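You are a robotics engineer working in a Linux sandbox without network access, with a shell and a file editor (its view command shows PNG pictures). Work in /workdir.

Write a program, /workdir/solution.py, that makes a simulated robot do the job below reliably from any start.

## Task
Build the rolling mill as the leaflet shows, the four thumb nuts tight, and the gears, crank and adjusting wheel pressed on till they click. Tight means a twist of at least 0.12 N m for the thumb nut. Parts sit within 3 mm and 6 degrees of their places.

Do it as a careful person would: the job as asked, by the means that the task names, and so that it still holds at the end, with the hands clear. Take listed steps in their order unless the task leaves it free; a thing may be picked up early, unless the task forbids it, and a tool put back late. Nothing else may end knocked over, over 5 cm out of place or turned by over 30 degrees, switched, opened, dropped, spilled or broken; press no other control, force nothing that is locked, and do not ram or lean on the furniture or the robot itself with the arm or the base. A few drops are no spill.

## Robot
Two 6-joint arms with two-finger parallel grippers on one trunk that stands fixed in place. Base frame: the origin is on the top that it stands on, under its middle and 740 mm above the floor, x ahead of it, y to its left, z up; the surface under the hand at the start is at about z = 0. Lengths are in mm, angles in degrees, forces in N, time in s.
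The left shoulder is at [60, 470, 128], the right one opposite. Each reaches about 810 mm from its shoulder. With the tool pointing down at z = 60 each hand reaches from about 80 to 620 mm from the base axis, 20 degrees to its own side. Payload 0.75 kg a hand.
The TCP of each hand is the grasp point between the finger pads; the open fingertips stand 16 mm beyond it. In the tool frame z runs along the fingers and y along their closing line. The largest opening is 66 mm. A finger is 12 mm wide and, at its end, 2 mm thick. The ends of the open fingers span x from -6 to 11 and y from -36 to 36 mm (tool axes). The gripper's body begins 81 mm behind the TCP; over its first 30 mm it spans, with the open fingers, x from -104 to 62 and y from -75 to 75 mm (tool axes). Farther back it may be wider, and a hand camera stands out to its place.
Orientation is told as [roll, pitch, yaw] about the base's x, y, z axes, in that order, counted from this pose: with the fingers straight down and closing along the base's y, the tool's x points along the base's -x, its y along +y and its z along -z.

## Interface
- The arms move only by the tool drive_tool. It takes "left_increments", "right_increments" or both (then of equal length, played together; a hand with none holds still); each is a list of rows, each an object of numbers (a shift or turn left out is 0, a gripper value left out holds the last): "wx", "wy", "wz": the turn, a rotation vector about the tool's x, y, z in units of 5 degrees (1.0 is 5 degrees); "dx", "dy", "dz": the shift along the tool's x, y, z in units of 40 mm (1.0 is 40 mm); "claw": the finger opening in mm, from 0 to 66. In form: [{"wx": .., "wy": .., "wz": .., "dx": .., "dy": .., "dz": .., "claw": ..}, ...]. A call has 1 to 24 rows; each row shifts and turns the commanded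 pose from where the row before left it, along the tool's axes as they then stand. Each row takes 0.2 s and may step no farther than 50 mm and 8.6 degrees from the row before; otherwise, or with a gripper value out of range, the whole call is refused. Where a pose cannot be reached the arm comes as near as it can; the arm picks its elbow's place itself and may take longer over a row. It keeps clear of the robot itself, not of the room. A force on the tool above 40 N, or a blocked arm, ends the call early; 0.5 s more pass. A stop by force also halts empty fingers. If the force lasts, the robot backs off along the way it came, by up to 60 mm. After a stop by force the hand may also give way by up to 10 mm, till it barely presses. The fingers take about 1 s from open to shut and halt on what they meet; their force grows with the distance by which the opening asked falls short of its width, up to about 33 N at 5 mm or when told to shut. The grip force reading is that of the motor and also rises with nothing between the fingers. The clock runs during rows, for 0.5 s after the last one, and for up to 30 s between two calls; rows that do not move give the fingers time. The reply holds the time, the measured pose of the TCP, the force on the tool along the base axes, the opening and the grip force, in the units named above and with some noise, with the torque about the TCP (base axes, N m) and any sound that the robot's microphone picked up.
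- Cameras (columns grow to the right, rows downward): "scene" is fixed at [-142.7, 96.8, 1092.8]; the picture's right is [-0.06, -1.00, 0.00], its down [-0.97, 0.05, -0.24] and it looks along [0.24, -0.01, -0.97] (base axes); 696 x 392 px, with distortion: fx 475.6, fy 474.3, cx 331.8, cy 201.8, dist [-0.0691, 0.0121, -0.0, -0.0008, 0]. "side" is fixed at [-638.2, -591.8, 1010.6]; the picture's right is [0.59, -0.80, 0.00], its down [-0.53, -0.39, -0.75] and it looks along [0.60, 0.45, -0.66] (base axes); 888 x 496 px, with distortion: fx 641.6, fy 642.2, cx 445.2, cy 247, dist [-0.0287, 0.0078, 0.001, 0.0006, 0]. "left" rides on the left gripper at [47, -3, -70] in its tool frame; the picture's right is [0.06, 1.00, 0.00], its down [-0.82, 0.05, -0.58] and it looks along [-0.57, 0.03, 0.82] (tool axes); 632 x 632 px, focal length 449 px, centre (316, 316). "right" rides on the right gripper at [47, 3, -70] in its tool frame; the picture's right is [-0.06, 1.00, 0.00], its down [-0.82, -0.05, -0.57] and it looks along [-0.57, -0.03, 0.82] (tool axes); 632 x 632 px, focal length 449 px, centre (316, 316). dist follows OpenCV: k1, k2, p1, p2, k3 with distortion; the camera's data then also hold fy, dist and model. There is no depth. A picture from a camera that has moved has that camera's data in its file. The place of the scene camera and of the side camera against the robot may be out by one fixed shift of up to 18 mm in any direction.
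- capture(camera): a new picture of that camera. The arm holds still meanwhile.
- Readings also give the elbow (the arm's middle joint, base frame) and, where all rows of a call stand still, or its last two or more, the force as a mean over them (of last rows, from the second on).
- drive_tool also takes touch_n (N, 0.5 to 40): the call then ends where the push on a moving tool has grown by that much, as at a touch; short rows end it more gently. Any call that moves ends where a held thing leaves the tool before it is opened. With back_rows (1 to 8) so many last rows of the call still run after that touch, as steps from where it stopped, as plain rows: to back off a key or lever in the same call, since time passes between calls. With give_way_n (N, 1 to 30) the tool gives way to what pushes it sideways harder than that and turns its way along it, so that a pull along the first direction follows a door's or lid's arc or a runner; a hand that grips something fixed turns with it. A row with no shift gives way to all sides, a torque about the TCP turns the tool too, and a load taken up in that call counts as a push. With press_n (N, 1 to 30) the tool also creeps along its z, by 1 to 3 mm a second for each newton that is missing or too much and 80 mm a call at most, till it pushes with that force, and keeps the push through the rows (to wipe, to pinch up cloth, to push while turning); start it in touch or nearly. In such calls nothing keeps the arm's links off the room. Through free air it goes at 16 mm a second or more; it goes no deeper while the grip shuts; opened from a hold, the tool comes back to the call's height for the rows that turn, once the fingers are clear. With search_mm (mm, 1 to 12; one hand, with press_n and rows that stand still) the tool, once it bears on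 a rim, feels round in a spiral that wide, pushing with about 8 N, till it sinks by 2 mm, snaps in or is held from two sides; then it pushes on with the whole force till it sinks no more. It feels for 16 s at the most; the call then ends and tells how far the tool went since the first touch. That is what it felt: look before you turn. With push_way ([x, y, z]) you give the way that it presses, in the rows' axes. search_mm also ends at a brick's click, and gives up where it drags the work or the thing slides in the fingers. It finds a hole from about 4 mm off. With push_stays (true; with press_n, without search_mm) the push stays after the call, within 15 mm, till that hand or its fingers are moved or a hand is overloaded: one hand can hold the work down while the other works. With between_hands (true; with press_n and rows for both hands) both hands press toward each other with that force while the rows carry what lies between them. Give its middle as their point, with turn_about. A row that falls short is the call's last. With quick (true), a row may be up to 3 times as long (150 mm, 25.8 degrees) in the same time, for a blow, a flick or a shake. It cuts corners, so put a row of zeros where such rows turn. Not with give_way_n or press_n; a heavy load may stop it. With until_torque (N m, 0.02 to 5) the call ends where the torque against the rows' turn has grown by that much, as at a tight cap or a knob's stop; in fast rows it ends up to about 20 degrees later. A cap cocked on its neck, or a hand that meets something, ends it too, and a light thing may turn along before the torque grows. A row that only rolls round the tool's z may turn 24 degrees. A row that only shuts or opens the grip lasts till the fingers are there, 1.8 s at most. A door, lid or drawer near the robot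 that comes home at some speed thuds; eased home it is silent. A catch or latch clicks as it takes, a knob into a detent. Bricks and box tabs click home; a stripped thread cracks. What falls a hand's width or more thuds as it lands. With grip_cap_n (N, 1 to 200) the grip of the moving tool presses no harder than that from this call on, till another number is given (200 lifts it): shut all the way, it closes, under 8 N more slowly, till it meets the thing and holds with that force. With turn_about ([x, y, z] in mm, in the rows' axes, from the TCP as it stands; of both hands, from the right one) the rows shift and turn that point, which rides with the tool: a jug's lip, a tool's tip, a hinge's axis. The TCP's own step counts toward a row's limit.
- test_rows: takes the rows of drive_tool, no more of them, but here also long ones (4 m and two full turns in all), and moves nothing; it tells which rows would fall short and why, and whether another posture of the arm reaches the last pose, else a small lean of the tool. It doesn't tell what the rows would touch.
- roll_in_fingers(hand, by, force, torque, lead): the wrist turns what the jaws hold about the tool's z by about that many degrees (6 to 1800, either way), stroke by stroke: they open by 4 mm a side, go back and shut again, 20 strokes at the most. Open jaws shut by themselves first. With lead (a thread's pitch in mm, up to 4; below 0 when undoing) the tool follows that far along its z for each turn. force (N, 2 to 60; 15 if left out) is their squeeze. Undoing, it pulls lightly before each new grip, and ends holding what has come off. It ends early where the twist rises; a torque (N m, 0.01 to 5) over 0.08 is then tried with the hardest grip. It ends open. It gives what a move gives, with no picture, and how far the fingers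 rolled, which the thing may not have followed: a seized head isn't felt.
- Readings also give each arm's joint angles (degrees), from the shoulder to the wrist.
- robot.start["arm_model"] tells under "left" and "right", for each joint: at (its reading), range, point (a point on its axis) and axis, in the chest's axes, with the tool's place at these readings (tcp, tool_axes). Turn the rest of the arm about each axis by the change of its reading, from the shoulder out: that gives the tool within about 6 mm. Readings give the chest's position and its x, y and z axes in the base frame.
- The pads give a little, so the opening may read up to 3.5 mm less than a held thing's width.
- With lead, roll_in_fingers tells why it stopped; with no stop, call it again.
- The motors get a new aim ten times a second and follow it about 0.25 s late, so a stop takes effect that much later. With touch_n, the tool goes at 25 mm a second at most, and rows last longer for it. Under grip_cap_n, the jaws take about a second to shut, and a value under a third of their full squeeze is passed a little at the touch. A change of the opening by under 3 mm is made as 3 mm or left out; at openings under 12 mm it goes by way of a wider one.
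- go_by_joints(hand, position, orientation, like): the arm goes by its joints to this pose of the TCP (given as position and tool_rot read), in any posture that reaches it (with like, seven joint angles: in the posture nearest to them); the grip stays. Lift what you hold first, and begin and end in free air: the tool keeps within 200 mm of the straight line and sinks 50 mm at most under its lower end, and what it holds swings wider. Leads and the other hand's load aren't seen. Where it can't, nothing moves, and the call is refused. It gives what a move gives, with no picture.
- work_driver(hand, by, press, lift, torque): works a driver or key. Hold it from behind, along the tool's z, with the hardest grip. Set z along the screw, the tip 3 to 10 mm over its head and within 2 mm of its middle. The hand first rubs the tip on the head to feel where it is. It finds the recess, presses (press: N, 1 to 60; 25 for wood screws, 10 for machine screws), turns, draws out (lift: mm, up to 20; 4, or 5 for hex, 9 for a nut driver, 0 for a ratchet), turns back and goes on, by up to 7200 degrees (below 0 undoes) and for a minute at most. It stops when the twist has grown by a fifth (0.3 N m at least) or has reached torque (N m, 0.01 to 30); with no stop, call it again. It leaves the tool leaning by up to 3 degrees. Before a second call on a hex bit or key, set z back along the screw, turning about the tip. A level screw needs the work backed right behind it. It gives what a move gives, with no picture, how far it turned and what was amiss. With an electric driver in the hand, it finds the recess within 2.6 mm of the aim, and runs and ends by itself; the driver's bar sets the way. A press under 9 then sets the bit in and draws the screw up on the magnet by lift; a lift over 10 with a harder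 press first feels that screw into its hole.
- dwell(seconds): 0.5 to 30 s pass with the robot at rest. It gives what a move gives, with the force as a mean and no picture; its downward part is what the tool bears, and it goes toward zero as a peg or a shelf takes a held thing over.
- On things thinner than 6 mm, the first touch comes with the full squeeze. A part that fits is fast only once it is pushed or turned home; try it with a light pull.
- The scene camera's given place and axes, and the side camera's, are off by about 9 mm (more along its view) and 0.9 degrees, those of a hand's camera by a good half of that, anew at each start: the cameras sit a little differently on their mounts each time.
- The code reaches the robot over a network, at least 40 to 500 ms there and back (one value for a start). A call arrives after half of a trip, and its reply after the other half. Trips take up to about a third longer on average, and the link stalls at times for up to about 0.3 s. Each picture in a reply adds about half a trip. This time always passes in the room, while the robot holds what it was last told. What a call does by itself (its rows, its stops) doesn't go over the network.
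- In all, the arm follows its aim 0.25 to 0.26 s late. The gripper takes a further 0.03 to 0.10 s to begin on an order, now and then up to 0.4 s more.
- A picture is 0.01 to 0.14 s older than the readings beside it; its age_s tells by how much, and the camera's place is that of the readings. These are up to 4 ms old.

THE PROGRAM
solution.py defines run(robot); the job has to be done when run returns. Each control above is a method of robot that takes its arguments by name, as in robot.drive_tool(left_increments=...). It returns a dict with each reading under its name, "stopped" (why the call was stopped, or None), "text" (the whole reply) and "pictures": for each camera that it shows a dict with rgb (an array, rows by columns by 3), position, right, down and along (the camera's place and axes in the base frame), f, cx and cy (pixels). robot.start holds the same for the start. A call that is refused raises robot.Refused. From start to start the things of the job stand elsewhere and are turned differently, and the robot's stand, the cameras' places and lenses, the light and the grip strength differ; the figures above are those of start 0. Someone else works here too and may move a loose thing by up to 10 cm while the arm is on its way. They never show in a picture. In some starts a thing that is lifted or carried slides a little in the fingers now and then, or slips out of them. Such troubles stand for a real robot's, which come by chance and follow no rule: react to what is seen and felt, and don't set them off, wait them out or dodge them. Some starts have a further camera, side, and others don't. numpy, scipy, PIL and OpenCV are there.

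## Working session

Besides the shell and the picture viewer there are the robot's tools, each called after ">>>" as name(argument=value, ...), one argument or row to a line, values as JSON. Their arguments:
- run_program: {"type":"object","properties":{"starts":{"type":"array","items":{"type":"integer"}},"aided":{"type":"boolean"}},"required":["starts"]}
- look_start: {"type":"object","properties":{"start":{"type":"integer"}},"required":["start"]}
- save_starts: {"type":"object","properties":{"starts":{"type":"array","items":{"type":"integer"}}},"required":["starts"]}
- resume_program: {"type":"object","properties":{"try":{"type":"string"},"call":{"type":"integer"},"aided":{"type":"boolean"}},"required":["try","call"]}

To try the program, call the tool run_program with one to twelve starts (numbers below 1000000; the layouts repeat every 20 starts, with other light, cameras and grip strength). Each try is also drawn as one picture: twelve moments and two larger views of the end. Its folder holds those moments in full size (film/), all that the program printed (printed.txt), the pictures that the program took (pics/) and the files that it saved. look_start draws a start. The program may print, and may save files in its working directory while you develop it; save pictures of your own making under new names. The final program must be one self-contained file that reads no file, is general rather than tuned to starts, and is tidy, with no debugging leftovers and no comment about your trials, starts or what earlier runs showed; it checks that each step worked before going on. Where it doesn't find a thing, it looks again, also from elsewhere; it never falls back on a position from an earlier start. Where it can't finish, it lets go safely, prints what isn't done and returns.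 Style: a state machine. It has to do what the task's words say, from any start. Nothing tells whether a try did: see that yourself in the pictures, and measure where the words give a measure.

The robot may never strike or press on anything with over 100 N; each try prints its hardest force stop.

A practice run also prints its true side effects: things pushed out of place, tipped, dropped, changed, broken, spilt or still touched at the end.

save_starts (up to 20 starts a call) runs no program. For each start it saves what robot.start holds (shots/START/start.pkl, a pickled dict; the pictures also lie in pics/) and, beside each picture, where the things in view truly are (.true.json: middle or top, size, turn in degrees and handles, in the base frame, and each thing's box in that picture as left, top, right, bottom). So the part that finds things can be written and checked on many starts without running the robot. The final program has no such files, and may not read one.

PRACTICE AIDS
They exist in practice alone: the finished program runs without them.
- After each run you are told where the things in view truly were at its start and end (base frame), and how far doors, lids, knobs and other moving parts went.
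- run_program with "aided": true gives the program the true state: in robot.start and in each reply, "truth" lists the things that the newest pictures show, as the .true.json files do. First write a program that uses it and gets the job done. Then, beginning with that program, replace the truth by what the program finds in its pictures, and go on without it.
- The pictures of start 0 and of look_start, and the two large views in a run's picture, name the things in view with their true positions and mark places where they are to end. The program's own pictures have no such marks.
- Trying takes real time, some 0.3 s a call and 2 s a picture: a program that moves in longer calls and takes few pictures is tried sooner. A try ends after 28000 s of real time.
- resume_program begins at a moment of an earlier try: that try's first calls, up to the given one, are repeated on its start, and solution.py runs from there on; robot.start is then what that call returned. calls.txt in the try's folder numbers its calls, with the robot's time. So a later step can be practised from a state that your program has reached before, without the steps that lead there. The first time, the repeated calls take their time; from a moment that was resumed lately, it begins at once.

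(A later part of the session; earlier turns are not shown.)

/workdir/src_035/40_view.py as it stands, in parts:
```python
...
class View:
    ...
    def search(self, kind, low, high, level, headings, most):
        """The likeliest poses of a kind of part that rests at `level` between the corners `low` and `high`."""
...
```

```bash
cd /workdir; awk -F'[][]' '$2+0>=1557 && $2+0<=1585 || $2+0>=1695 && $2+0<=1715 || $2+0>=1737 && $2+0<=1755' runs/035_start82/log.txt | grep -v "sight r \(bottom\|spacer\|pressure\|thumb\|yoke\|plain\|grooved\|gear\|frame\)" | cut -c1-170 | head -90
```

```text
[1558 4612]    creep r 4 off [-0.2  0.3  0.1 -0.2 -0.1  0.2]
[1558 4612] == insert crank inhand [-1.28 -0.05 -0.7  -0.4  -1.96 -0.22] off seat [-0.2   0.28 17.83 -0.19 -0.09  0.2 ]
[1559 4616]      feed lag [-1.6 -0.   0.3 -0.1  0.2  0.2] dq [ 0.1  0.3 -0.1  0.1  0.1  0.1] F [-1.1, -5.9, 2.6]
[1560 4622]      feed lag [-1.3 -0.2  1.4 -0.2  0.2  0.2] dq [ 0.2  0.3 -0.3  0.3  0.3  0.1] F [-4.2, -12.4, 5.6]
[1561 4624]    sight r crank True 0.57  998 [-0.38  0.08 -0.07  0.29  1.51 -0.18] alt 0.58
[1561 4625] == wriggle crank inhand [-1.13 -0.04 -0.73 -0.18 -3.45  0.04]
[1562 4636]    bear 2 F [-1.7 -2.7 -1.3] [-0.88 -0.52 11.82 -0.08  0.48  0.32]
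[1563 4644]    bear 4 F [-1.5 -5.4 -2.5] [-1.24 -0.53  9.61  0.    0.37  0.37]
[1564 4652]    bear 0 F [ -3.1 -11.3   4.5] [-1.15 -0.71  9.32 -0.1   0.37  0.37]
[1564 4652] == insert crank inhand [-1.13 -0.04 -0.73 -0.18 -3.45  0.04] off seat [-1.15 -0.71  9.32 -0.1   0.37  0.37]
[1565 4658]      feed lag [-0.9 -0.6  1.7 -0.2  0.3  0.4] dq [ 0.   0.2 -0.4  0.   0.5  0.5] F [-3.8, -18.5, 8.2]
[1566 4660]    sight r crank True 0.56  998 [-0.02  0.18  0.25  0.48  0.48  0.32] alt 0.57
[1566 4661] == wriggle crank inhand [-0.97 -0.02 -0.91  0.35 -3.91 -0.14]
[1567 4675]    bear 2 F [ -4.5 -18.5   5.4] [-0.8  -0.3   8.75  0.38  0.1   0.37]
[1568 4684]    bear 4 F [ -3.  -14.7   3.2] [-0.91 -0.33  8.52  0.21  0.11  0.17]
[1569 4694]    bear 5 F [ -4.3 -18.1   7. ] [-0.55 -0.25  8.5   0.1   0.21  0.24]
[1570 4703]    bear 5 F [ -3.1 -15.9   0.3] [-0.7  -0.32  8.09  0.15  0.32 -0.04]
[1571 4712]    bear 5 F [ -8.7 -14.    1. ] [-0.97 -0.07  7.66  0.26  0.24 -0.21]
[1572 4721]    bear 5 F [  1.7 -14.1  -0.5] [-0.97 -0.41  7.47 -0.07  0.22  0.05]
[1573 4731]    bear 0 F [-1.3 -8.2  0.8] [-0.97 -0.32  7.36 -0.09  0.22  0.14]
[1573 4731] SETBACK wriggle crank Setback('the crank sticks on its shaft')
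[1573 4731] == recover crank inhand [-0.97 -0.02 -0.91  0.35 -3.91 -0.14]
[1574 4738] == carry crank inhand [-0.97 -0.02 -0.91  0.35 -3.91 -0.14]
[1576 4740]    travel r [ 156.26 -100.45   74.11] off [-4.79 -2.16  0.48  0.2  -1.17  0.51] q [ 69.   8. 153. -17. -54.   8.]
[1576 4740] == align crank inhand [-0.97 -0.02 -0.91  0.35 -3.91 -0.14]
[1577 4742]    sight r crank True 0.58  999 [-0.56 -0.01  0.27  0.01  1.02  0.47] alt 0.58
[1579 4745]    creep r 2 off [ 0.4  1.2  0.4  0.2 -0.2  0.1]
[1580 4746]    sight r crank True 0.61 1012 [-0.87  0.01  0.69  0.31  0.15  0.92] alt 0.62
[1584 4754]    creep r 4 off [ 0.6 -0.5  0.9 -0.1 -0.3 -0.1]
[1584 4754] == insert crank inhand [-1.51  0.11 -1.98  1.   -5.08 -1.37] off seat [ 0.56 -0.55 18.64 -0.1  -0.34 -0.07]
[1585 4759]      feed lag [ 0.8  0.7  1.3  0.4 -0.1 -0.3] dq [-0.1  0.  -0.3 -0.6  0.1  0. ] F [-1.0, -6.5, 1.8]
[1696 5071]    creep r 4 off [-0.6  0.2  0.5  0.1  0.2  0.1]
[1696 5071] == insert crank inhand [-1.91 -0.08  0.75 -0.51  1.32 -0.19] off seat [-0.58  0.15 18.17  0.12  0.21  0.12]
[1697 5077]      feed lag [-0.1  0.   1.1 -0.1  0.1  0.2] dq [ 0.1 -0.  -0.2  0.2  0.4  0.2] F [-2.1, -10.1, 4.6]
[1698 5085]      feed lag [ 0.7 -0.2  2.9 -0.1 -0.   0.2] dq [ 0.2  0.1 -0.5  0.3  0.4  0.2] F [-4.0, -13.5, 5.8]
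[1699 5088]    sight r crank True 0.63 1123 [-0.41  0.18  0.05  0.89  2.07 -0.02] alt 0.64
[1699 5088] == wriggle crank inhand [-1.6  -0.07  0.62 -0.32 -0.91 -0.12]
[1700 5108]    bear 2 F [-1.2 -1.8  2.4] [-0.21  0.01 13.42 -0.05  0.19 -0.02]
[1701 5121]    bear 4 F [-2.1 -2.8 -2.2] [-0.78  0.25 10.04 -0.1   0.07  0.07]
[1702 5133]    bear 0 F [-2.  -5.6  1.9] [-0.9   0.24  8.92 -0.19  0.1   0.04]
[1702 5133] == insert crank inhand [-1.6  -0.07  0.62 -0.32 -0.91 -0.12] off seat [-0.9   0.24  8.92 -0.19  0.1   0.04]
[1703 5139]      feed lag [-0.8  0.2  1.1 -0.3  0.1  0.1] dq [ 0.4  0.2 -0.1  0.8  0.1 -0.2] F [-3.5, -13.6, 5.6]
[1704 5142]    sight r crank True 0.56 1109 [ 0.25  0.16  0.34  0.7   0.18 -0.17] alt 0.58
[1704 5142] == wriggle crank inhand [-1.3  -0.08  0.43  0.21 -1.28  0.19]
[1705 5160]    bear 2 F [ -3.3 -16.9   6.1] [-0.82  0.41  8.62 -0.07  0.1  -0.1 ]
[1706 5172]    bear 4 F [ -2.7 -15.3   2.8] [-0.92  0.47  8.24  0.26  0.12 -0.26]
[1707 5183]    bear 5 F [ -3.6 -17.7   7.6] [-0.74  0.38  7.74  0.15  0.19 -0.05]
[1708 5195]    bear 5 F [ -4.2 -14.2  -0.8] [-0.84  0.26  7.53 -0.06  0.16 -0.03]
[1709 5205]    bear 5 F [ -7.7 -17.1   3. ] [-0.84  0.48  7.22  0.15  0.16 -0.16]
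[1710 5216]    bear 5 F [  0.  -17.9   5.8] [-1.2   0.25  6.77 -0.57  0.27  0.15]
[1711 5225]    bear 0 F [ -2.7 -12.1   3.9] [-1.16  0.42  6.52 -0.84  0.15  0.38]
[1711 5225] SETBACK wriggle crank Setback('the crank sticks on its shaft')
[1711 5225] == recover crank inhand [-1.3  -0.08  0.43  0.21 -1.28  0.19]
[1712 5231] == carry crank inhand [-1.3  -0.08  0.43  0.21 -1.28  0.19]
[1714 5233]    travel r [ 157.78 -101.74   73.82] off [-4.85  0.46 -0.28 -0.27 -1.26  0.39] q [ 64.  11. 153. -26. -61.  27.]
[1714 5233] == align crank inhand [-1.3  -0.08  0.43  0.21 -1.28  0.19]
[1715 5235]    sight r crank True 0.60 1110 [-0.46  0.07  0.03  0.07  1.25 -0.13] alt 0.61
[1738 5277]    creep r 4 off [-0.  -0.9 -0.3 -0.2  0.   0.2]
[1738 5277] == insert crank inhand [-1.68 -0.04 -0.55  0.03  0.17  0.54] off seat [-0.03 -0.86 17.36 -0.21  0.03  0.17]
[1739 5281]      feed lag [-0.1 -0.   1.7  0.  -0.1 -0.1] dq [ 0.1  0.2 -0.3  0.2  0.1 -0.2] F [-2.1, -13.1, 4.2]
[1740 5284]    sight r crank True 0.63 1111 [-0.29  0.1  -0.3   0.33  0.98 -0.05] alt 0.62
[1740 5284] == wriggle crank inhand [-1.66 -0.05 -0.41  0.03 -0.85  0.59]
[1741 5294]    bear 2 F [ -3.7 -13.6   1.9] [-0.03  0.11 16.    0.24 -0.18 -0.35]
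[1742 5302]    bear 4 F [-0.4 -3.3  1.2] [-2.09  0.77 13.09  0.4   0.3  -0.25]
[1743 5310]    bear 5 F [-0.4 -2.9  0.9] [-1.8   0.24 10.11  0.19  0.27 -0.23]
[1744 5318]    bear 0 F [-1.4 -1.9  0.8] [-1.8   0.48  8.74  0.08  0.24 -0.2 ]
[1744 5318] == insert crank inhand [-1.66 -0.05 -0.41  0.03 -0.85  0.59] off seat [-1.8   0.48  8.74  0.08  0.24 -0.2 ]
[1745 5323]      feed lag [-1.7  0.8 -0.7  0.2  0.2 -0.2] dq [ 0.1  0.2  0.1 -0.  -0.1 -0.3] F [-0.8, -3.6, 1.8]
[1746 5328]      feed lag [-1.7  0.7 -0.   0.1  0.1 -0.3] dq [ 0.2  0.3  0.   0.2 -0.1 -0.4] F [-1.0, -7.7, 2.5]
[1747 5334]      feed lag [-1.8  0.7  2.8  0.1  0.1 -0.3] dq [ 0.4  0.5 -0.6  0.4  0.2 -0.4] F [-3.6, -20.9, 9.0]
[1748 5336]    sight r crank True 0.56 1108 [ 0.   -0.09  0.12 -0.38 -0.04  0.19] alt 0.54
[1748 5337] == press crank inhand [-1.65 -0.06 -0.49 -0.25 -0.7   0.33] off seat [-0.02  0.28  2.5  -0.22  0.13 -0.03]
[1749 5348]   <drive_tool> heard: snap
[1749 5348]    bear 2 F [ -3.7 -20.7   8.4] [-1.54  0.41  2.79 -0.05  0.2  -0.18]
[1750 5357]    bear 0 F [ -3.6 -12.8   6.1] [-1.56  0.41  2.69 -0.04  0.26 -0.23]
[1750 5357] == release crank inhand [-1.65 -0.06 -0.49 -0.25 -0.7   0.33] off seat [-1.56  0.41  2.69 -0.04  0.26 -0.23]
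[1751 5365]    grip 31.1 -> 31.3 0.1 
[1752 5366] == check crank 
[1753 5367]    grip 66 -> 66.0 0.2 
[1754 5369]    sight r crank True 0.63 1268 [-0.26  0.31  0.52 -0.97 -0.57  0.19] alt 0.64
[1754 5369] == choose adjusting wheel  off seat [-0.22  0.27  0.53 -0.96 -0.56  0.18]
[1754 5369] == reach adjusting wheel 
```

```bash
cd /workdir; ls runs/035_start82 | grep -v "^v\|^s[0-9]"; grep -n "roll claw\|== \(screw\|tighten\|release\|check\|choose\|recover\|insert\) thumb\|SETBACK.*thumb\|sight . thumb nut.*alt" runs/035_start82/log.txt | awk -F'[][]' '$2+0>=870 && $2+0<=1235' | cut -d: -f2- | cut -c1-150 | grep -v "sight" | head -90
```

```text
arm.pkl
calls.txt
film
film.png
log.txt
pics
printed.txt
solution.py
[ 874 2443] == insert thumb nut inhand [-0.5   0.23 -3.44  0.86 -7.65  0.19] off seat [-0.7  -0.04 11.55  0.05  0.05  0.14]
[ 877 2456] SETBACK insert thumb nut Setback('the thumb nut is held up on its way in')
[ 877 2456] == recover thumb nut inhand [-0.13  0.22 -3.72  0.89 -9.4   0.16]
[ 888 2477] == insert thumb nut inhand [-2.2   0.23 -2.03  1.54 -7.93  0.26] off seat [-0.35  0.69  9.69  0.04  0.17  0.  ]
[ 891 2489] == screw thumb nut inhand [-2.92  0.33 -1.72  1.89 -7.89  0.37] off seat [ 0.24  0.43  7.38  0.33 -0.05 -0.12]
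[ 893 2509]    roll claw 0 -> 158 T 0.08 w 18.9 F [-0.9  3.6  5.1] tips [-0.4  1.   4.6] nut 8.0 t 1405.5
[ 905 2545]    roll claw 0 -> 159 T 0.11 w 18.5 F [0.5 1.8 6. ] tips [-0.3 -0.4  4.9] nut 6.3 t 1428.5
[ 917 2581]    roll claw 0 -> -77 T -0.07 w 0.0 F [-2.1  8.   2.5] tips [-20.9  -1.9  -0.4] nut 5.1 t 1450.4
[ 927 2599] == tighten thumb nut 
[ 928 2607]    roll claw 0 -> -116 T 0.10 w 19.8 F [-0.1  2.9  4. ] tips [1.  0.6 6.1] nut 5.1 t 1464.2
[ 929 2614]    roll claw 0 -> -111 T 0.07 w 19.8 F [-1.6 -2.3  0.6] tips [1.1 0.6 6.1] nut 5.1 t 1465.5
[ 930 2619]    roll claw 0 -> -107 T 0.09 w 19.8 F [-1.  -2.2  0.1] tips [1.2 0.5 6.1] nut 5.1 t 1466.8
[ 931 2625]    roll claw 0 -> -102 T 0.06 w 19.8 F [-1.3 -2.7  0.2] tips [1.4 0.3 6.1] nut 5.1 t 1468.1
[ 932 2630]    roll claw 0 -> -98 T 0.11 w 19.8 F [-0.7 -2.2  1.5] tips [1.5 0.3 6.1] nut 5.1 t 1469.4
[ 933 2637]    roll claw 0 -> -93 T 0.09 w 19.8 F [-0.6 -2.   2. ] tips [1.6 0.1 6.1] nut 5.1 t 1470.7
[ 934 2643]    roll claw 0 -> -89 T 0.08 w 19.8 F [-0.6 -0.2  3.1] tips [ 1.7 -0.   6. ] nut 5.1 t 1472.0
[ 935 2649]    roll claw 0 -> -84 T 0.11 w 19.8 F [-0.5 -6.4 -0.2] tips [ 1.8 -0.1  6. ] nut 5.1 t 1473.3
[ 936 2656]    roll claw 0 -> -80 T 0.08 w 19.8 F [-1.2 -5.5  0.1] tips [ 1.8 -0.2  6. ] nut 5.1 t 1474.7
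[ 937 2662]    roll claw 0 -> -75 T 0.09 w 19.8 F [-0.4 -1.9  5.8] tips [ 1.9 -0.3  6. ] nut 5.1 t 1476.0
[ 938 2669]    roll claw 0 -> -71 T 0.07 w 19.8 F [-0.9 -4.8  0.5] tips [ 2.  -0.5  6. ] nut 5.1 t 1477.2
[ 939 2676]    roll claw 0 -> -66 T 0.07 w 19.8 F [-1.7 -5.2  0.4] tips [ 2.  -0.7  6. ] nut 5.1 t 1478.5
[ 940 2683]    roll claw 0 -> -62 T 0.12 w 19.8 F [-0.2 -1.4  3.5] tips [ 2.  -0.7  5.8] nut 5.1 t 1479.8
[ 941 2690]    roll claw 0 -> -57 T 0.05 w 19.6 F [-1.2 -4.4  2.6] tips [ 2.1 -0.9  5.7] nut 5.1 t 1481.2
[ 942 2704]    roll claw 0 -> 159 T 0.08 w 19.6 F [0.  7.2 6.4] tips [-1.7  0.   4.8] nut 5.1 t 1483.8
[ 954 2742]    roll claw 0 -> 159 T 0.08 w 19.8 F [0.6 3.5 5.7] tips [-0.4 -1.3  1.6] nut 4.5 t 1506.7
[ 966 2778]    roll claw 0 -> 159 T 0.06 w 19.4 F [0.  3.9 7.6] tips [-1.4 -0.5  4.3] nut 3.9 t 1530.4
[ 978 2838]    roll claw 0 -> 159 T 0.15 w 18.5 F [0.  3.3 7.4] tips [-1.1 -0.9  0.8] nut 2.5 t 1555.8
[ 991 2914]    roll claw 0 -> 160 T 0.14 w 18.5 F [-0.1  0.2 -0.4] tips [ 0.  -2.3  0.4] nut 1.4 t 1585.2
[1003 2989]    roll claw 0 -> 19 T -0.13 w 18.5 F [0.3 1.3 0.6] tips [ 0.9 -1.9  0.5] nut 0.3 t 1612.5
[1013 3008] == tighten thumb nut 
[1014 3013]    roll claw 0 -> -116 T 0.10 w 18.5 F [ 0.4 -1.2  4.7] tips [0.4 0.  2.6] nut -0.2 t 1629.5
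[1015 3018]    roll claw 0 -> -112 T 0.10 w 18.5 F [ 0.2 -1.5  3.3] tips [0.5 0.  2.6] nut -0.2 t 1630.8
[1016 3023]    roll claw 0 -> -107 T 0.08 w 18.5 F [1.3 1.5 7.6] tips [ 0.6 -0.1  2.5] nut -0.2 t 1632.1
[1017 3028]    roll claw 0 -> -103 T 0.08 w 18.5 F [ 0.  -1.   5.6] tips [ 0.6 -0.1  2.5] nut -0.2 t 1633.4
[1018 3034]    roll claw 0 -> -98 T 0.08 w 18.5 F [-0.5 -2.   2.5] tips [ 0.7 -0.2  2.5] nut -0.2 t 1634.7
[1019 3039]    roll claw 0 -> -94 T 0.10 w 18.5 F [ 0.6 -3.   3.3] tips [ 0.8 -0.3  2.5] nut -0.2 t 1636.0
[1020 3045]    roll claw 0 -> -89 T 0.09 w 18.5 F [ 0.5 -2.   3. ] tips [ 0.8 -0.3  2.4] nut -0.2 t 1637.3
[1021 3052]    roll claw 0 -> -85 T 0.10 w 18.5 F [ 1.5 -2.2  3.7] tips [ 1.  -0.3  2.3] nut -0.2 t 1638.6
[1022 3059]    roll claw 0 -> -80 T 0.10 w 18.5 F [-0.7 -5.3  1.8] tips [ 1.  -0.5  2.3] nut -0.2 t 1639.9
[1023 3065]    roll claw 0 -> -76 T 0.10 w 18.5 F [-0.9 -5.7  1.4] tips [ 1.1 -0.6  2.3] nut -0.2 t 1641.2
[1024 3071]    roll claw 0 -> -71 T 0.07 w 18.5 F [ 0.3 -2.2  3.4] tips [ 1.1 -0.6  2.3] nut -0.2 t 1642.6
[1025 3077]    roll claw 0 -> -67 T 0.07 w 18.5 F [-0.5 -5.4  1.3] tips [ 1.1 -0.7  2.3] nut -0.2 t 1643.9
[1026 3083]    roll claw 0 -> -62 T 0.09 w 18.5 F [ 0.3 -5.2  1.2] tips [ 1.1 -0.8  2.2] nut -0.2 t 1645.2
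[1027 3088]    roll claw 0 -> -58 T 0.11 w 18.5 F [ 0.1 -4.7  2. ] tips [ 1.2 -0.9  2.2] nut -0.2 t 1646.5
[1028 3097]    roll claw 0 -> -28 T -0.08 w 18.6 F [-0.3  2.   1.8] tips [ 1.6 -1.9  2.1] nut -0.2 t 1648.3
[1038 3117] == tighten thumb nut 
[1039 3123]    roll claw 0 -> -117 T 0.50 w 18.6 F [1.7 0.8 2. ] tips [0.5 0.3 1.6] nut -0.5 t 1663.6
[1040 3128]    roll claw 0 -> -113 T 0.47 w 19.0 F [2.4 1.6 1.5] tips [1.2 0.7 1.5] nut -0.5 t 1664.9
[1040 3128] == release thumb nut  off seat [-0.29  0.33 -0.54  0.79  0.5   0.  ]
[1042 3132] == check thumb nut 
[1044 3135] == choose thumb nut  off seat [-0.22  0.32 -0.27  0.79  0.48  0.  ]
[1068 3171] == insert thumb nut inhand [ 0.92  0.37 -3.77  0.7  -7.38  0.27] off seat [ 0.54  0.82 13.01  0.11  0.02 -0.02]
[1071 3181] SETBACK insert thumb nut Setback('the thumb nut is held up on its way in')
[1071 3181] == recover thumb nut inhand [ 0.98  0.4  -3.89  0.75 -7.44  0.3 ]
[1083 3208] == insert thumb nut inhand [ 1.23  0.48 -4.17  1.17 -9.98  0.36] off seat [-0.22  0.88 13.96  0.34  0.52 -0.07]
[1086 3219] SETBACK insert thumb nut Setback('the thumb nut is held up on its way in')
[1086 3219] == recover thumb nut inhand [  1.35   0.49  -4.5    1.14 -10.32   0.36]
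[1105 3261] == insert thumb nut inhand [ -0.73   0.37  -3.03   1.13 -10.48   0.3 ] off seat [ 0.61 -0.7  11.29  0.07  0.07 -0.09]
[1110 3278] == screw thumb nut inhand [ -0.99   0.46  -2.53   0.95 -10.51   0.36] off seat [ 0.42  0.13  9.43  0.48  0.22 -0.38]
[1112 3296]    roll claw 0 -> 159 T 0.09 w 19.0 F [0.6 7.9 4.8] tips [-0.2  1.3  5.7] nut 9.6 t 1753.9
[1124 3321]    roll claw 0 -> 159 T 0.07 w 19.8 F [1.1 2.9 2.1] tips [-0.6 -0.1  1.6] nut 6.8 t 1776.2
[1136 3369]    roll claw 0 -> 158 T 0.17 w 18.3 F [-1.1  4.3  0.4] tips [-1.   0.2  1.2] nut 5.6 t 1798.8
[1148 3405]    roll claw 0 -> 159 T 0.10 w 19.6 F [1.3 4.9 3.9] tips [ 0.1 -0.6  1.6] nut 4.7 t 1821.5
[1160 3441]    roll claw 0 -> 159 T 0.13 w 17.7 F [ 3.5 17.7  1.4] tips [-7.7  3.7  1.4] nut 3.7 t 1844.8
[1172 3478]    roll claw 0 -> 159 T 0.10 w 18.6 F [0.3 4.4 4.8] tips [-0.4 -0.4  3.2] nut 2.9 t 1867.1
[1184 3506]    roll claw 0 -> -85 T -0.06 w 19.9 F [-0.1  0.9  1.4] tips [ 1.4  0.6 -2.1] nut 1.9 t 1887.7
[1194 3518] == tighten thumb nut 
[1195 3522]    roll claw 0 -> -92 T 0.07 w 19.2 F [-0.3 -3.   0.3] tips [ 0.8 -0.1 -0.6] nut 1.7 t 1900.8
[1196 3526]    roll claw 0 -> -88 T 0.23 w 19.4 F [-0.4 -2.2  0.4] tips [ 0.9 -0.2 -0.6] nut 1.7 t 1902.1
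[1197 3531]    roll claw 0 -> -84 T 0.46 w 19.8 F [ 1.8 -0.2  2.9] tips [ 1.  -0.2 -0.6] nut 1.7 t 1903.4
[1198 3536]    roll claw 0 -> -79 T 0.53 w 20.3 F [-0.5 -3.   0.1] tips [ 1.7  0.3 -0.6] nut 1.7 t 1904.7
[1198 3536] == release thumb nut  off seat [-0.45 -0.06  1.71  0.28 -0.4   0.  ]
[1200 3540] == check thumb nut 
```

```bash
cd /workdir; cat runs/035_start82/printed.txt | tail -30 | cut -c1-400; for s in 82 89 91 93 94 96 97 99; do echo $s $(grep "== choose" runs/035_start$s/log.txt | grep -o "choose \(thumb nut\|gear\).*off seat.*" | sed 's/.*off seat \[//; s/\]//' | awk '{printf "%.1f ",$3}'); done
```

```text
Setback in check: the plain roller is not home
Setback in insert: the thumb nut is held up on its way in
Setback in insert: the thumb nut is held up on its way in
Setback in insert: the thumb nut is held up on its way in
Setback in insert: the gear is not seen in the fingers
Setback in align: the gear is not seen in the fingers
Setback in align: the gear is not seen in the fingers
Setback in wriggle: the gear sticks on its shaft
Setback in wriggle: the gear sticks on its shaft
Setback in press: the gear does not click
Setback in align: the gear is not seen in the fingers
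Setback in align: the gear is not seen in the fingers
Setback in wriggle: the crank sticks on its shaft
Setback in insert: the crank is not seen in the fingers
Setback in wriggle: the crank sticks on its shaft
Setback in wriggle: the crank sticks on its shaft
The rolling mill is built.
real 5567 s, 1801 calls
82 -0.0 -0.8 0.4 -1.1 0.3 -0.3 1.5 198.1 -1.3 194.7
89 0.1 -0.6 0.1 -0.6 -0.1 -0.4 0.1 -0.9
91 -0.0 -0.6 -0.4 -0.5 -0.8 -0.2 0.3 -1.3
93 0.1 0.4 0.3 -0.6 0.1 0.5 0.4 -2.0
94 -0.0 0.2 0.2 0.2 -0.0 1.5 0.0 -1.5
96 0.2 -0.9 0.7 -0.4 0.4 -1.0 0.1 -1.1
97 0.0 -0.3 0.4 -0.3 84.4 -0.3 -0.5 -0.1 -1.6
99 -0.3 0.3 0.6 0.4 0.5 -0.1 0.5 -1.9
```

```bash
cd /workdir; awk -F'[][]' '$2+0>=912 && $2+0<=920 || $2+0>=1156 && $2+0<=1164' runs/035_start82/log.txt | grep -v "sight . \(bottom\|spacer\|pressure\|yoke\|plain\|grooved\|gear\)" | cut -c1-260; for s in 89 94 97; do grep "roll claw\|== screw" runs/035_start$s/log.txt | sed 's/.*== screw.*/\n/; s/.*-> \([-0-9]*\) T \([-.0-9]*\) w .* nut \([-.0-9]*\) t.*/\1:\3/' | tr '\n' ' ' | sed 's/   */\n/g' | cut -c1-200; echo; done; grep "roll claw" runs/035*/log.txt | sed 's/: *\[/ [/' | python3 -c "
import sys,re
for l in sys.stdin:
    m=re.search(r'tips \[(.*?)\]',l); v=[float(x) for x in m[1].split()]
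    if (v[0]**2+v[1]**2)**.5>4.5: print(l.strip()[5:150])
"
```

```text
[ 915 2565]    creep r 4 off [-0.5 -0.6  1.3 -0.4 -0.3 -0. ]
[ 916 2571]    grip 0 -> 23.1 32.8 [-2.8 -3.9 -1.3]
[ 917 2581]   <drive_tool> stopped in row 4 (right hand): the torque grew by the amount asked; the commanded pose is now the measured one
[ 917 2581]    roll claw 0 -> -77 T -0.07 w 0.0 F [-2.1  8.   2.5] tips [-20.9  -1.9  -0.4] nut 5.1 t 1450.4
[ 918 2586]    grip 33 -> 33.0 0.0 [-10.5  -1.5  -1.6]
[1158 3421]    creep r 4 off [-0.5  0.   0.5 -0.4 -0.  -0.1]
[1159 3424]    grip 0 -> 19.8 33.4 [ 0.1 -0.8  1.8]
[1160 3441]    roll claw 0 -> 159 T 0.13 w 17.7 F [ 3.5 17.7  1.4] tips [-7.7  3.7  1.4] nut 3.7 t 1844.8
[1161 3449]    grip 33 -> 32.6 0.0 [0.3 3.  1.2]

159:7.2 159:6.5 159:5.7 159:4.5 159:3.5 159:2.3 123:1.1 -149:0.1 -145:0.1
159:7.0 159:6.6 159:5.9 159:5.0 158:4.3 159:3.4 159:2.8 159:2.0 159:1.4 53:0.5 -70:-0.0 -65:-0.0
159:7.1 159:6.2 159:5.1 159:4.0 159:2.8 159:1.8 130:0.8 -145:-0.3 -141:-0.3 -137:-0.3
159:6.9 159:6.5 159:5.4 159:4.4 159:3.5 159:2.5 159:1.3 -50:0.5 -136:0.1 -131:0.1 


159:7.4 159:6.6 159:5.6 159:4.7 159:3.7 159:2.8 159:1.8 46:0.9 -125:0.2 -121:0.2
159:6.9 159:6.4 159:5.5 159:4.5 159:3.5 159:2.7 159:1.7 53:0.6 -120:0.0 -116:0.0
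159:7.3 159:6.9 159:5.6 159:4.7 159:4.3 159:3.0 -15:1.8 -138:1.8 -133:1.8 -129:1.8 -124:1.8 -120:1.8 -116:1.8 -111:1.8
159:7.5 159:6.1 159:5.1 159:4.3 159:3.4 159:1.7 159:1.3 -135:-0.1 -143:0.0 -138:0.0 


158:7.2 159:7.2 159:6.1 159:4.6 159:3.3 159:2.3 110:1.2 -145:0.3 -141:0.3
159:7.0 158:6.5 159:5.4 159:4.5 159:3.7 159:2.6 159:1.8 159:0.9 -107:0.0 -109:-0.1 -104:-0.1
159:6.8 159:6.9 159:6.3 159:5.2 159:4.8 158:3.9 159:3.3 159:2.5 159:1.9 159:1.0 159:0.3 1:-0.4 -31:-0.4 -27:-0.4
158:7.3 158:6.6 159:5.4 159:4.4 159:3.3 159:2.4 155:1.2 -141:0.1 -136:0.1 -131:0.1 -127:0.1 -122:0.1 -118:0.1 -114:0.1 

035_start82/log.txt [ 917 2581]    roll claw 0 -> -77 T -0.07 w 0.0 F [-2.1  8.   2.5] tips [-20.9  -1.9  -0.4] nut 5.1 t 1450.4
035_start82/log.txt [1160 3441]    roll claw 0 -> 159 T 0.13 w 17.7 F [ 3.5 17.7  1.4] tips [-7.7  3.7  1.4] nut 3.7 t 1844.8
035_start87/log.txt [1119 3305]    roll claw 0 -> -110 T -0.15 w 0.0 F [-5.8 -0.3  3.8] tips [-10.2 -17.8  -2.5] nut 2.9 t 1894.7
035_start93/log.txt [ 891 2903]    roll claw 0 -> -118 T -0.15 w 0.0 F [-5.9 -0.5  3.7] tips [ -1.1 -20.4  -2.6] nut 3.9 t 1584.5
035_start97/log.txt [ 900 2522]    roll claw 0 -> 159 T 0.06 w 18.5 F [ 1.3 18.6  4.8] tips [-3.5 -3.1  9.5] nut 6.8 t 1356.0
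035_start99/log.txt [ 897 2691]    roll claw 0 -> -67 T -0.07 w 0.0 F [0.8 1.6 0.5] tips [-18.3   6.7   1.3] nut 0.1 t 1403.6
```

```bash
cd /workdir; grep -n "meet the robot" runs/035*/log.txt | grep -v SETBACK | cut -c1-330 | awk 'NR<=2 || /start86|start99|start82|start9[0-8]/' | head -12; grep -B3 "meet the robot" runs/035_start99/log.txt | head -8 | cut -c1-200; grep -B3 "meet the robot" runs/035_start86/log.txt | head -12 | cut -c1-200; ls runs/035_start85/*.bin | tail -22 | head -6
```

```text
runs/035_start85/log.txt:1095:[ 778 2329]   <drive_tool> right hand out of reach, approached as far as the arm can: row 4 (row 4: the arm would meet the robot's body; short by 5.0 mm and 0.0 degrees)
runs/035_start85/log.txt:1355:[ 970 2865]   <drive_tool> right hand out of reach, approached as far as the arm can: row 1 (row 1: the arm would meet the robot's body; short by 8.0 mm and 0.0 degrees)
runs/035_start86/log.txt:1952:[1372 4470]   <drive_tool> right hand out of reach, approached as far as the arm can: row 1 (row 1: the arm would meet the robot's body; short by 4.0 mm and 0.0 degrees)
runs/035_start86/log.txt:1955:[1373 4471]   <drive_tool> right hand out of reach, approached as far as the arm can: row 1 (row 1: the arm would meet the robot's body; short by 3.0 mm and 0.0 degrees)
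runs/035_start86/log.txt:1958:[1374 4472]   <drive_tool> right hand out of reach, approached as far as the arm can: row 1 (row 1: the arm would meet the robot's body; short by 12.0 mm and 0.0 degrees)
runs/035_start99/log.txt:1188:[ 933 2755]   <drive_tool> right hand out of reach, approached as far as the arm can: row 1 (row 1: the arm would meet the robot's body; short by 8.0 mm and 0.0 degrees)
[ 928 2751]    grip 35 -> 35.1 0.0 
[ 930 2753]    creep r 1 off [ 0.4  0.5  0.6  0.1 -0.1  0. ]
[ 931 2754]    sight r thumb nut True 0.72  812 [-0.35  0.24 -0.42 -0.01  0.1   0.02] alt 0.72
[ 933 2755]   <drive_tool> right hand out of reach, approached as far as the arm can: row 1 (row 1: the arm would meet the robot's body; short by 8.0 mm and 0.0 degrees)
[1365 4439] == recover crank inhand [  4.65  -0.51   0.27  -3.22 -27.96  -2.39]
[1366 4446] == put_down crank inhand [  4.65  -0.51   0.27  -3.22 -27.96  -2.39]
[1370 4468]    travel r [  92.89 -172.49   59.34] off [ 1.11 -3.38  0.28  1.12  0.36  0.32] q [ 91.  24. 101. -11.  97. -10.]
[1372 4470]   <drive_tool> right hand out of reach, approached as far as the arm can: row 1 (row 1: the arm would meet the robot's body; short by 4.0 mm and 0.0 degrees)
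[1372 4470] SETBACK put_down crank Setback('the right arm was stopped: out of reach')
[1372 4470] == recover crank inhand [  4.65  -0.51   0.27  -3.22 -27.96  -2.39]
[1373 4471]   <drive_tool> right hand out of reach, approached as far as the arm can: row 1 (row 1: the arm would meet the robot's body; short by 3.0 mm and 0.0 degrees)
[1373 4471] SETBACK recover crank Setback('the right arm was stopped: out of reach')
[1373 4471] == recover crank inhand [  4.65  -0.51   0.27  -3.22 -27.96  -2.39]
[1374 4472]   <drive_tool> right hand out of reach, approached as far as the arm can: row 1 (row 1: the arm would meet the robot's body; short by 12.0 mm and 0.0 degrees)
runs/035_start85/s0992_reach.bin
runs/035_start85/s0992_search.bin
runs/035_start85/s1000_recover.bin
runs/035_start85/s1002_choose.bin
runs/035_start85/s1002_reach.bin
runs/035_start85/s1002_search.bin
```

```bash
cd /workdir; for p in "82 845 877" "82 1045 1071" "91 750 778" "96 835 862"; do set -- $p; echo "--- $1"; awk -F'[][]' -v a=$2 -v b=$3 '$2+0>=a && $2+0<=b' runs/035_start$1/log.txt | grep "thumb nut.*alt\|STRAY\|== \(grasp\|carry\|insert\|screw\)\|grip 0\|creep r 4" | cut -c1-170; done
```

```text
--- 82
[ 849 2399]    sight l thumb nut True 0.68  821 [-0.17  0.04 -0.16  0.05  0.03  0.  ] alt 0.69
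[ 853 2407]    sight r thumb nut True 0.69  570 [ 0.01  3.69  0.17 -0.    0.09  0.3 ] alt 0.69
[ 857 2412]    sight r thumb nut True 0.71  718 [-0.72 -0.09 -1.25  0.03 -0.02  0.16] alt 0.71
[ 861 2415]    creep r 4 off [-0.   0.  -1.  -0.1 -0.2  0.1]
[ 861 2415] == grasp thumb nut 
[ 862 2417]    grip 0 -> 18.5 33.2 
[ 864 2420]    sight r thumb nut True 0.58  634 [-2.12 -2.13  3.16 -5.12  5.82 -0.06] alt 0.59
[ 864 2420] == carry thumb nut inhand [-0.76  0.12 -2.84  0.49 -7.73  0.09]
[ 866 2427]    sight r thumb nut True 0.46  639 [ 0.38  0.23  0.73  0.47  0.21 -0.07] alt 0.48
[ 870 2431]    sight r thumb nut True 0.49  634 [ 0.07  0.01  0.15 -0.14 -0.02  0.  ] alt 0.53
[ 874 2443]    creep r 4 off [-0.7 -0.   2.2  0.   0.1  0.1]
[ 874 2443] == insert thumb nut inhand [-0.5   0.23 -3.44  0.86 -7.65  0.19] off seat [-0.7  -0.04 11.55  0.05  0.05  0.14]
[ 877 2455]    sight r thumb nut True 0.45  633 [-0.17 -0.07  0.37 -1.24  1.26  0.01] alt 0.53
--- 82
[1047 3141]    sight r thumb nut True 0.77  546 [ 1.68  2.12  0.95  0.01  0.03 -0.2 ] alt 0.77
[1051 3144]    sight r thumb nut True 0.65  712 [-0.07  0.1  -0.4   0.01  0.   -0.1 ] alt 0.65
[1055 3147]    creep r 4 off [0.1 0.2 0.1 0.1 0.1 0. ]
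[1055 3147] == grasp thumb nut 
[1056 3149]    grip 0 -> 18.5 33.2 
[1058 3152]    sight r thumb nut True 0.56  633 [-1.12 -1.35  3.04 -4.75  5.51 -0.15] alt 0.57
[1058 3152] == carry thumb nut inhand [ 0.34  0.26 -2.9   0.52 -7.25  0.18]
[1060 3158]    sight r thumb nut True 0.40  641 [ 0.46  0.37  1.01  0.2  -0.05 -0.02] alt 0.42
[1064 3162]    sight r thumb nut True 0.42  642 [ 0.07 -0.    0.22 -0.14  0.33 -0.02] alt 0.42
[1068 3171]    creep r 4 off [ 0.5  0.8  3.6  0.1  0.  -0. ]
[1068 3171] == insert thumb nut inhand [ 0.92  0.37 -3.77  0.7  -7.38  0.27] off seat [ 0.54  0.82 13.01  0.11  0.02 -0.02]
[1071 3180]    sight r thumb nut True 0.44  642 [ 0.07 -0.    0.18  0.    0.09 -0.01] alt 0.45
--- 91
[ 753 2337]    sight r thumb nut True 0.72  569 [-1.25  0.05  0.65 -0.02  0.22 -0.13] alt 0.72
[ 757 2340]    sight r thumb nut True 0.70  751 [ 0.2  -0.58 -0.3  -0.15  0.12 -0.04] alt 0.71
[ 761 2343]    creep r 4 off [ 0.4  0.1 -0.1  0.2  0.2  0. ]
[ 761 2343] == grasp thumb nut 
[ 762 2345]    grip 0 -> 18.3 32.7 
[ 764 2347]    sight r thumb nut True 0.61  658 [-1.73 -1.77  1.98 -5.4   6.24 -0.1 ] alt 0.61
[ 764 2347] == carry thumb nut inhand [ 0.07  0.17 -1.76  0.58 -8.23  0.13]
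[ 766 2353]    sight r thumb nut True 0.43  657 [ 0.15  0.06  0.38  0.51 -0.06 -0.04] alt 0.48
[ 770 2358]    sight r thumb nut True 0.45  659 [ 0.13  0.05  0.14  0.31 -0.21 -0.01] alt 0.50
[ 774 2367]    creep r 4 off [-0.   0.2  1.4  0.  -0.1 -0.1]
[ 774 2367] == insert thumb nut inhand [ 0.04  0.29 -2.1   0.93 -7.51  0.24] off seat [-0.    0.25 10.78  0.01 -0.08 -0.13]
[ 778 2384]    sight r thumb nut True 0.54  660 [-0.49 -0.1  -1.66  0.18  0.4  -0.  ] alt 0.55
[ 778 2384] == screw thumb nut inhand [-0.32  0.24 -0.94  1.37 -7.67  0.25] off seat [-0.01  0.61  8.48  0.85  0.35 -0.04]
--- 96
[ 837 2542]    sight r thumb nut True 0.71  553 [-0.38 -0.31  0.58 -0.02  0.14 -0.16] alt 0.71
[ 841 2547]    sight r thumb nut True 0.66  719 [ 0.08 -0.7  -0.49 -0.02  0.1  -0.06] alt 0.66
[ 845 2550]    creep r 4 off [ 0.5 -1.5 -0.5  0.4  0.1  0.1]
[ 845 2550] == grasp thumb nut 
[ 846 2552]    grip 0 -> 19.4 33.5 
[ 848 2555]    sight r thumb nut True 0.58  666 [-1.3  -2.21  1.63 -7.53  3.88  0.07] alt 0.58
[ 848 2555] == carry thumb nut inhand [ 0.12 -0.12 -1.41 -0.4  -8.46 -0.09]
[ 850 2561]    sight r thumb nut True 0.39  658 [ 0.36  0.19  0.94  0.44 -0.2  -0.04] alt 0.45
[ 854 2567]    sight r thumb nut True 0.46  663 [ 0.12  0.06  0.31  0.12  0.05 -0.02] alt 0.55
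[ 858 2580]    creep r 4 off [-0.7  0.9  0.5  0.3  0.1  0.2]
[ 858 2580] == insert thumb nut inhand [ 0.43  0.02 -2.29 -0.3  -7.91  0.03] off seat [-0.69  0.85  9.87  0.27  0.05  0.21]
[ 862 2599]    sight r thumb nut True 0.49  651 [-0.18 -0.15 -1.58 -0.48  0.21  0.01] alt 0.55
[ 862 2599] == screw thumb nut inhand [ 0.33 -0.01 -1.15 -0.33 -8.44  0.  ] off seat [0.41 0.57 8.94 0.55 0.27 0.21]
```

```bash
cd /workdir; python3 - <<'E'
import cv2,numpy as np
fs=['runs/035_start82/v0864.jpg','runs/035_start82/v0870.jpg','runs/035_start96/v0848.jpg','runs/035_start96/v0854.jpg','runs/035_start91/v0764.jpg','runs/035_start91/v0770.jpg']
ims=[cv2.imread(f) for f in fs]; print([i.shape for i in ims])
c=[cv2.resize(i[330:610,330:610],None,fx=1.6,fy=1.6) for i in ims]
cv2.imwrite('/tmp/a.png',np.vstack([np.hstack(c[0::2]),np.hstack(c[1::2])]))
E
```

```text
[(948, 948, 3), (948, 948, 3), (948, 948, 3), (948, 948, 3), (948, 948, 3), (948, 948, 3)]
```

View /tmp/a.png

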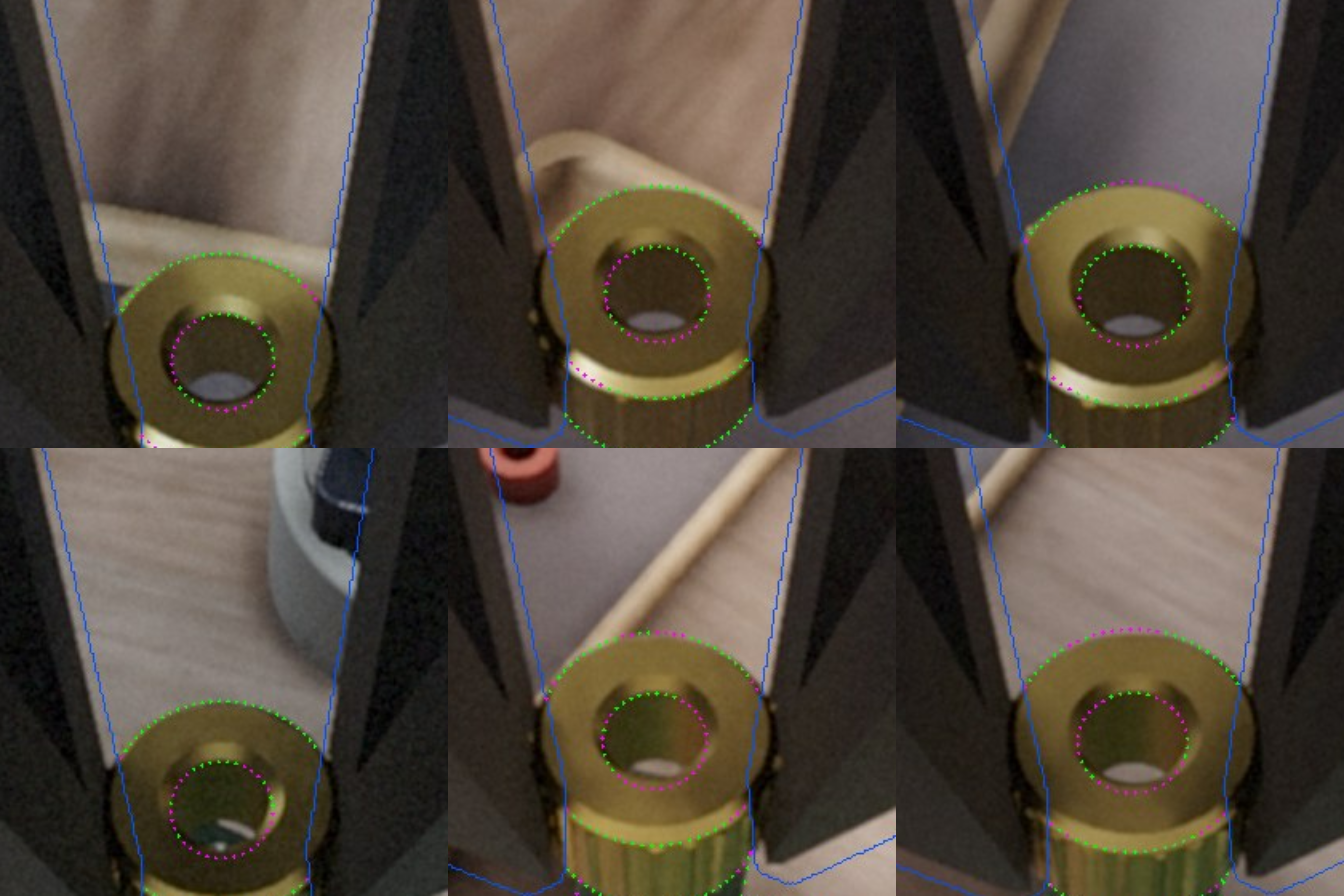

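```bash
cd /workdir; cat src/40_view.py | sed -n 1,175p
```

```text
# ---------------------------------------------------------------- fitting shapes to pictures

DRAWS = 1.3 * np.random.default_rng(0).standard_normal((1500, 6))
CHANCE = 0.42


@dataclasses.dataclass
class Fit:
    """A shape's pose in one picture, and what its edges tell about it.

    `score` is the share of the length `seen` that was met, `merit` the length met beyond chance.
    """
    pose: np.ndarray
    score: float = 0.0
    seen: float = 0.0
    merit: float = 0.0
    information: np.ndarray = None
    pull: np.ndarray = None


class View:
    """One picture, the camera's pose, and the things known to stand in it."""

    def __init__(self, picture, pose):
        self.rgb = picture["rgb"]
        self.pose = pose
        self.focal = picture["f"]
        self.centre = np.array([picture["cx"], picture["cy"]]) - 0.5
        self.blind = np.zeros(self.rgb.shape[:2], np.uint8)
        self.standing = []
        image = cv2.GaussianBlur(np.sqrt(self.rgb.astype(np.float32) + 10), (0, 0), 0.7)
        self.slope = [cv2.Scharr(image, cv2.CV_32F, *way) for way in ((1, 0), (0, 1))]
        grain = np.percentile(np.sum(self.slope[0][::3, ::3] ** 2 + self.slope[1][::3, ::3] ** 2, axis=2), 40)
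        self.slope = [s / (np.sqrt(grain) + 0.7) for s in self.slope]

    def pixels(self, points):
        """Pixels of points given in the camera's axes."""
        return points[..., :2] / np.maximum(points[..., 2:], 5.0) * self.focal + self.centre

    def project(self, points):
        return self.pixels(apply(inverse(self.pose), points))

    def shows(self, pixels, border=3):
        (height, width), x, y = self.blind.shape, pixels[..., 0], pixels[..., 1]
        inside = (x > border) & (x < width - 1 - border) & (y > border) & (y < height - 1 - border)
        return inside & (self.blind[(inside * (y + 0.5)).astype(int), (inside * (x + 0.5)).astype(int)] == 0)

    def eye(self, pose):
        return apply(inverse(pose), self.pose[:3, 3])

    def hidden(self, points):
        """Which of the points lie in or behind the things that stand in the view."""
        hidden = np.zeros(len(points), bool)
        rays = unit(points - self.pose[:3, 3])
        for shape, pose in self.standing:
            middle = apply(pose, shape.middle) - self.pose[:3, 3]
            near = (rays @ middle) ** 2 > middle @ middle - shape.radius ** 2
            if near.any():
                hidden[near] |= shape.hides(apply(inverse(pose), points[near]), self.eye(pose))
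        return hidden

    def visible(self, shape, pose):
        """The edge points of a shape that this picture shows: points, directions, rows of its table."""
        points, along, rows = shape.outline(self.eye(pose))
        free = self.shows(self.project(apply(pose, points))) & ~self.hidden(apply(pose, points + shape.mouths[rows]))
        return points[free], along[free], rows[free]

    def linearise(self, pose, points, along):
        """Pixels of edge points, the edges' normals there, and how a twist of the pose moves them."""
        local = inverse(self.pose) @ pose
        placed = apply(local, points)
        pixels = self.pixels(placed)
        run = self.pixels(placed + 0.1 * along @ local[:3, :3].T) - pixels
        normals = unit(run[:, ::-1] * [1, -1])
        depth = np.maximum(placed[:, 2:], 5.0)
        outward = -dot(normals, pixels - self.centre)[:, None]
        rate = np.hstack([normals * self.focal, outward]) / depth @ local[:3, :3]
        return pixels, normals, np.hstack([rate, np.radians(cross(points, rate))]), size(run) * 10

    def edges(self, pixels, normals, bright, reach):
        """Along each normal: the offsets at which the picture has an edge of that direction, and its clarity."""
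        offsets = np.arange(-np.ceil(reach) - 1, np.ceil(reach) + 1.5, 0.5, dtype=np.float32)
        px, py, nx, ny = np.hstack([pixels, normals]).T.astype(np.float32)[..., None]
        x, y = px + offsets * nx, py + offsets * ny
        gx, gy = (sum(cv2.remap(s, x + k * ny, y - k * nx, cv2.INTER_LINEAR, borderMode=cv2.BORDER_REPLICATE)
                      for k in (-1.2, 0, 1.2)).transpose(2, 0, 1).copy() / 3 for s in self.slope)
        rise = gx * nx + gy * ny
        height = np.sqrt(np.sum(rise ** 2, axis=0)) * (rise.sum(axis=0) * bright[:, None] >= 0)
        skew = np.sqrt(np.sum((gx * ny - gy * nx) ** 2, axis=0))[:, 1:-1]
        before, here, after = height[:, :-2], height[:, 1:-1], height[:, 2:]
        peak = (here >= before) & (here > after) & self.shows(np.dstack([x, y])[:, 1:-1], 1)
        fine = 0.25 * (before - after) / np.minimum(before - 2 * here + after, -1e-6)
        clarity = np.maximum(here - 1.5 * skew, 0) ** 2
        return offsets[1:-1] + np.clip(fine, -0.5, 0.5), np.where(peak, clarity / (clarity + 4.0), 0)

    def match(self, pixels, normals, bright, blur):
        """The likeliest edge near each point: its offset, and the trust that it earns."""
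        offsets, clarity = self.edges(pixels, normals, bright, 2.5 * blur)
        likely = clarity ** 2 * np.exp(-0.5 * (offsets / blur) ** 2)
        total = likely.sum(axis=1)
        return np.sum(likely * offsets, axis=1) / (total + 1e-9), total / (total + 0.15)

    def fit(self, shape, prior, doubt, start=None, blurs=(4, 3, 2, 1.5, 1, 1, 0.8)):
        """Draws a shape onto the picture's edges, held to `prior` with the covariance `doubt`."""
        pose = prior if start is None else start
        stiffness = np.linalg.inv(doubt)
        for step, blur in enumerate(blurs):
            if step % 2 == 0:
                points, along, rows = self.visible(shape, pose)
                if len(rows) < 8:
                    return Fit(pose)
            pixels, normals, rates, stretch = self.linearise(pose, points, along)
            offsets, trust = self.match(pixels, normals, shape.table[rows, 13], blur)
            length = shape.table[rows, 11] * np.minimum(stretch * shape.spacing, 5.0)
            runs = shape.table[rows, 12].astype(int)
            weights = length * trust
            weights = weights / (15.0 + np.bincount(runs, weights)[runs]) / (0.4 * blur) ** 2
            information = rates.T @ (rates * weights[:, None])
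            pull = rates.T @ (weights * offsets)
            twist = np.linalg.solve(information + stiffness, pull - stiffness @ to_twist(inverse(prior) @ pose))
            pose = pose @ from_twist(twist)
        merit = length / np.maximum(shape.table[rows, 11], 0.6) @ (trust - CHANCE)
        return Fit(pose, length @ trust / length.sum(), length.sum(), merit, information, pull - information @ twist)

    def field(self):
        """The crisp edges' directions as doubled angles, blurred so that a rough pose already meets them."""
        gx, gy = self.slope
        xx, yy, xy = np.sum(gx * gx, axis=2), np.sum(gy * gy, axis=2), np.sum(gx * gy, axis=2)
        height = np.sqrt(xx + yy)
        crisp = np.maximum(height - 0.8 * cv2.GaussianBlur(height, (0, 0), 2.5), 0) ** 2 * (self.blind == 0)
        field = np.dstack([xx - yy, 2 * xy]) * (crisp / (crisp + 2) / (xx + yy + 1))[..., None]
        return cv2.GaussianBlur(field.astype(np.float32), (0, 0), 1.6)

    def mute(self):
        """Takes the edges of the things that are known out of the rough scores."""
        for shape, pose in self.standing:
            for pixel in self.project(apply(pose, self.visible(shape, pose)[0])):
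                cv2.circle(self.field, tuple(map(int, pixel + 0.5)), 4, (0, 0), -1)

    def scan(self, shape, pose, edges, twists, most=120):
        """Rough scores of a shape's edges at many small twists off a pose."""
        if len(edges[0]) < 20:
            return np.zeros(len(twists))
        points, along, rows = (values[::len(values) // most + 1] for values in edges)
        _, normals, _, stretch = self.linearise(pose, points, along)
        local = inverse(self.pose) @ pose
        moves = [0 * points + axis for axis in (X, Y, Z)] + [np.radians(cross(axis, points)) for axis in (X, Y, Z)]
        terms = np.array([apply(local, points)] + [move @ local[:3, :3].T for move in moves], np.float32)
        x, y, z = np.column_stack([np.ones(len(twists)), twists]).astype(np.float32) @ terms.transpose(2, 0, 1).copy()
        scale, (cx, cy) = np.float32(self.focal) / np.maximum(z, 5), self.centre.astype(np.float32)
        field = cv2.remap(self.field, x * scale + cx, y * scale + cy, cv2.INTER_LINEAR)
        nx, ny = normals.T
        weights = shape.table[rows, 11] * np.minimum(stretch * shape.spacing, 5.0)
        wanted = np.column_stack([nx * nx - ny * ny, 2 * nx * ny]) * (weights / weights.sum())[:, None]
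        return field.reshape(len(twists), -1) @ wanted.ravel().astype(np.float32)

    def locate(self, shape, prior, doubt):
        """The best fit of a shape that is expected at `prior`, begun from several likely poses."""
        points, along, rows = self.visible(shape, prior)
        if len(rows) < 20:
            return Fit(prior)
        rates = self.linearise(prior, points, along)[2]
        root = np.linalg.cholesky(doubt)
        twists, starts = DRAWS @ root.T, []
        scores = self.scan(shape, prior, (points, along, rows), twists) - 0.001 * np.sum(DRAWS ** 2, axis=1)
        for twist in twists[np.argsort(-scores)[:40]]:
            if len(starts) < 8 and all(np.std(rates @ (twist - other)) > 1.8 for other in starts):
                starts.append(twist)
        fits = [self.fit(shape, prior, doubt)]
        fits += [self.fit(shape, prior, doubt, prior @ from_twist(twist), (2.5, 2, 1.5, 1, 1, 0.8)) for twist in starts]
        strain = [np.sum(np.linalg.solve(root, to_twist(inverse(prior) @ fit.pose)) ** 2) for fit in fits]
        return fits[np.argmax([fit.score - 0.002 * cost for fit, cost in zip(fits, strain)])]

    def marked(self, shape, pose, least=0.2):
```

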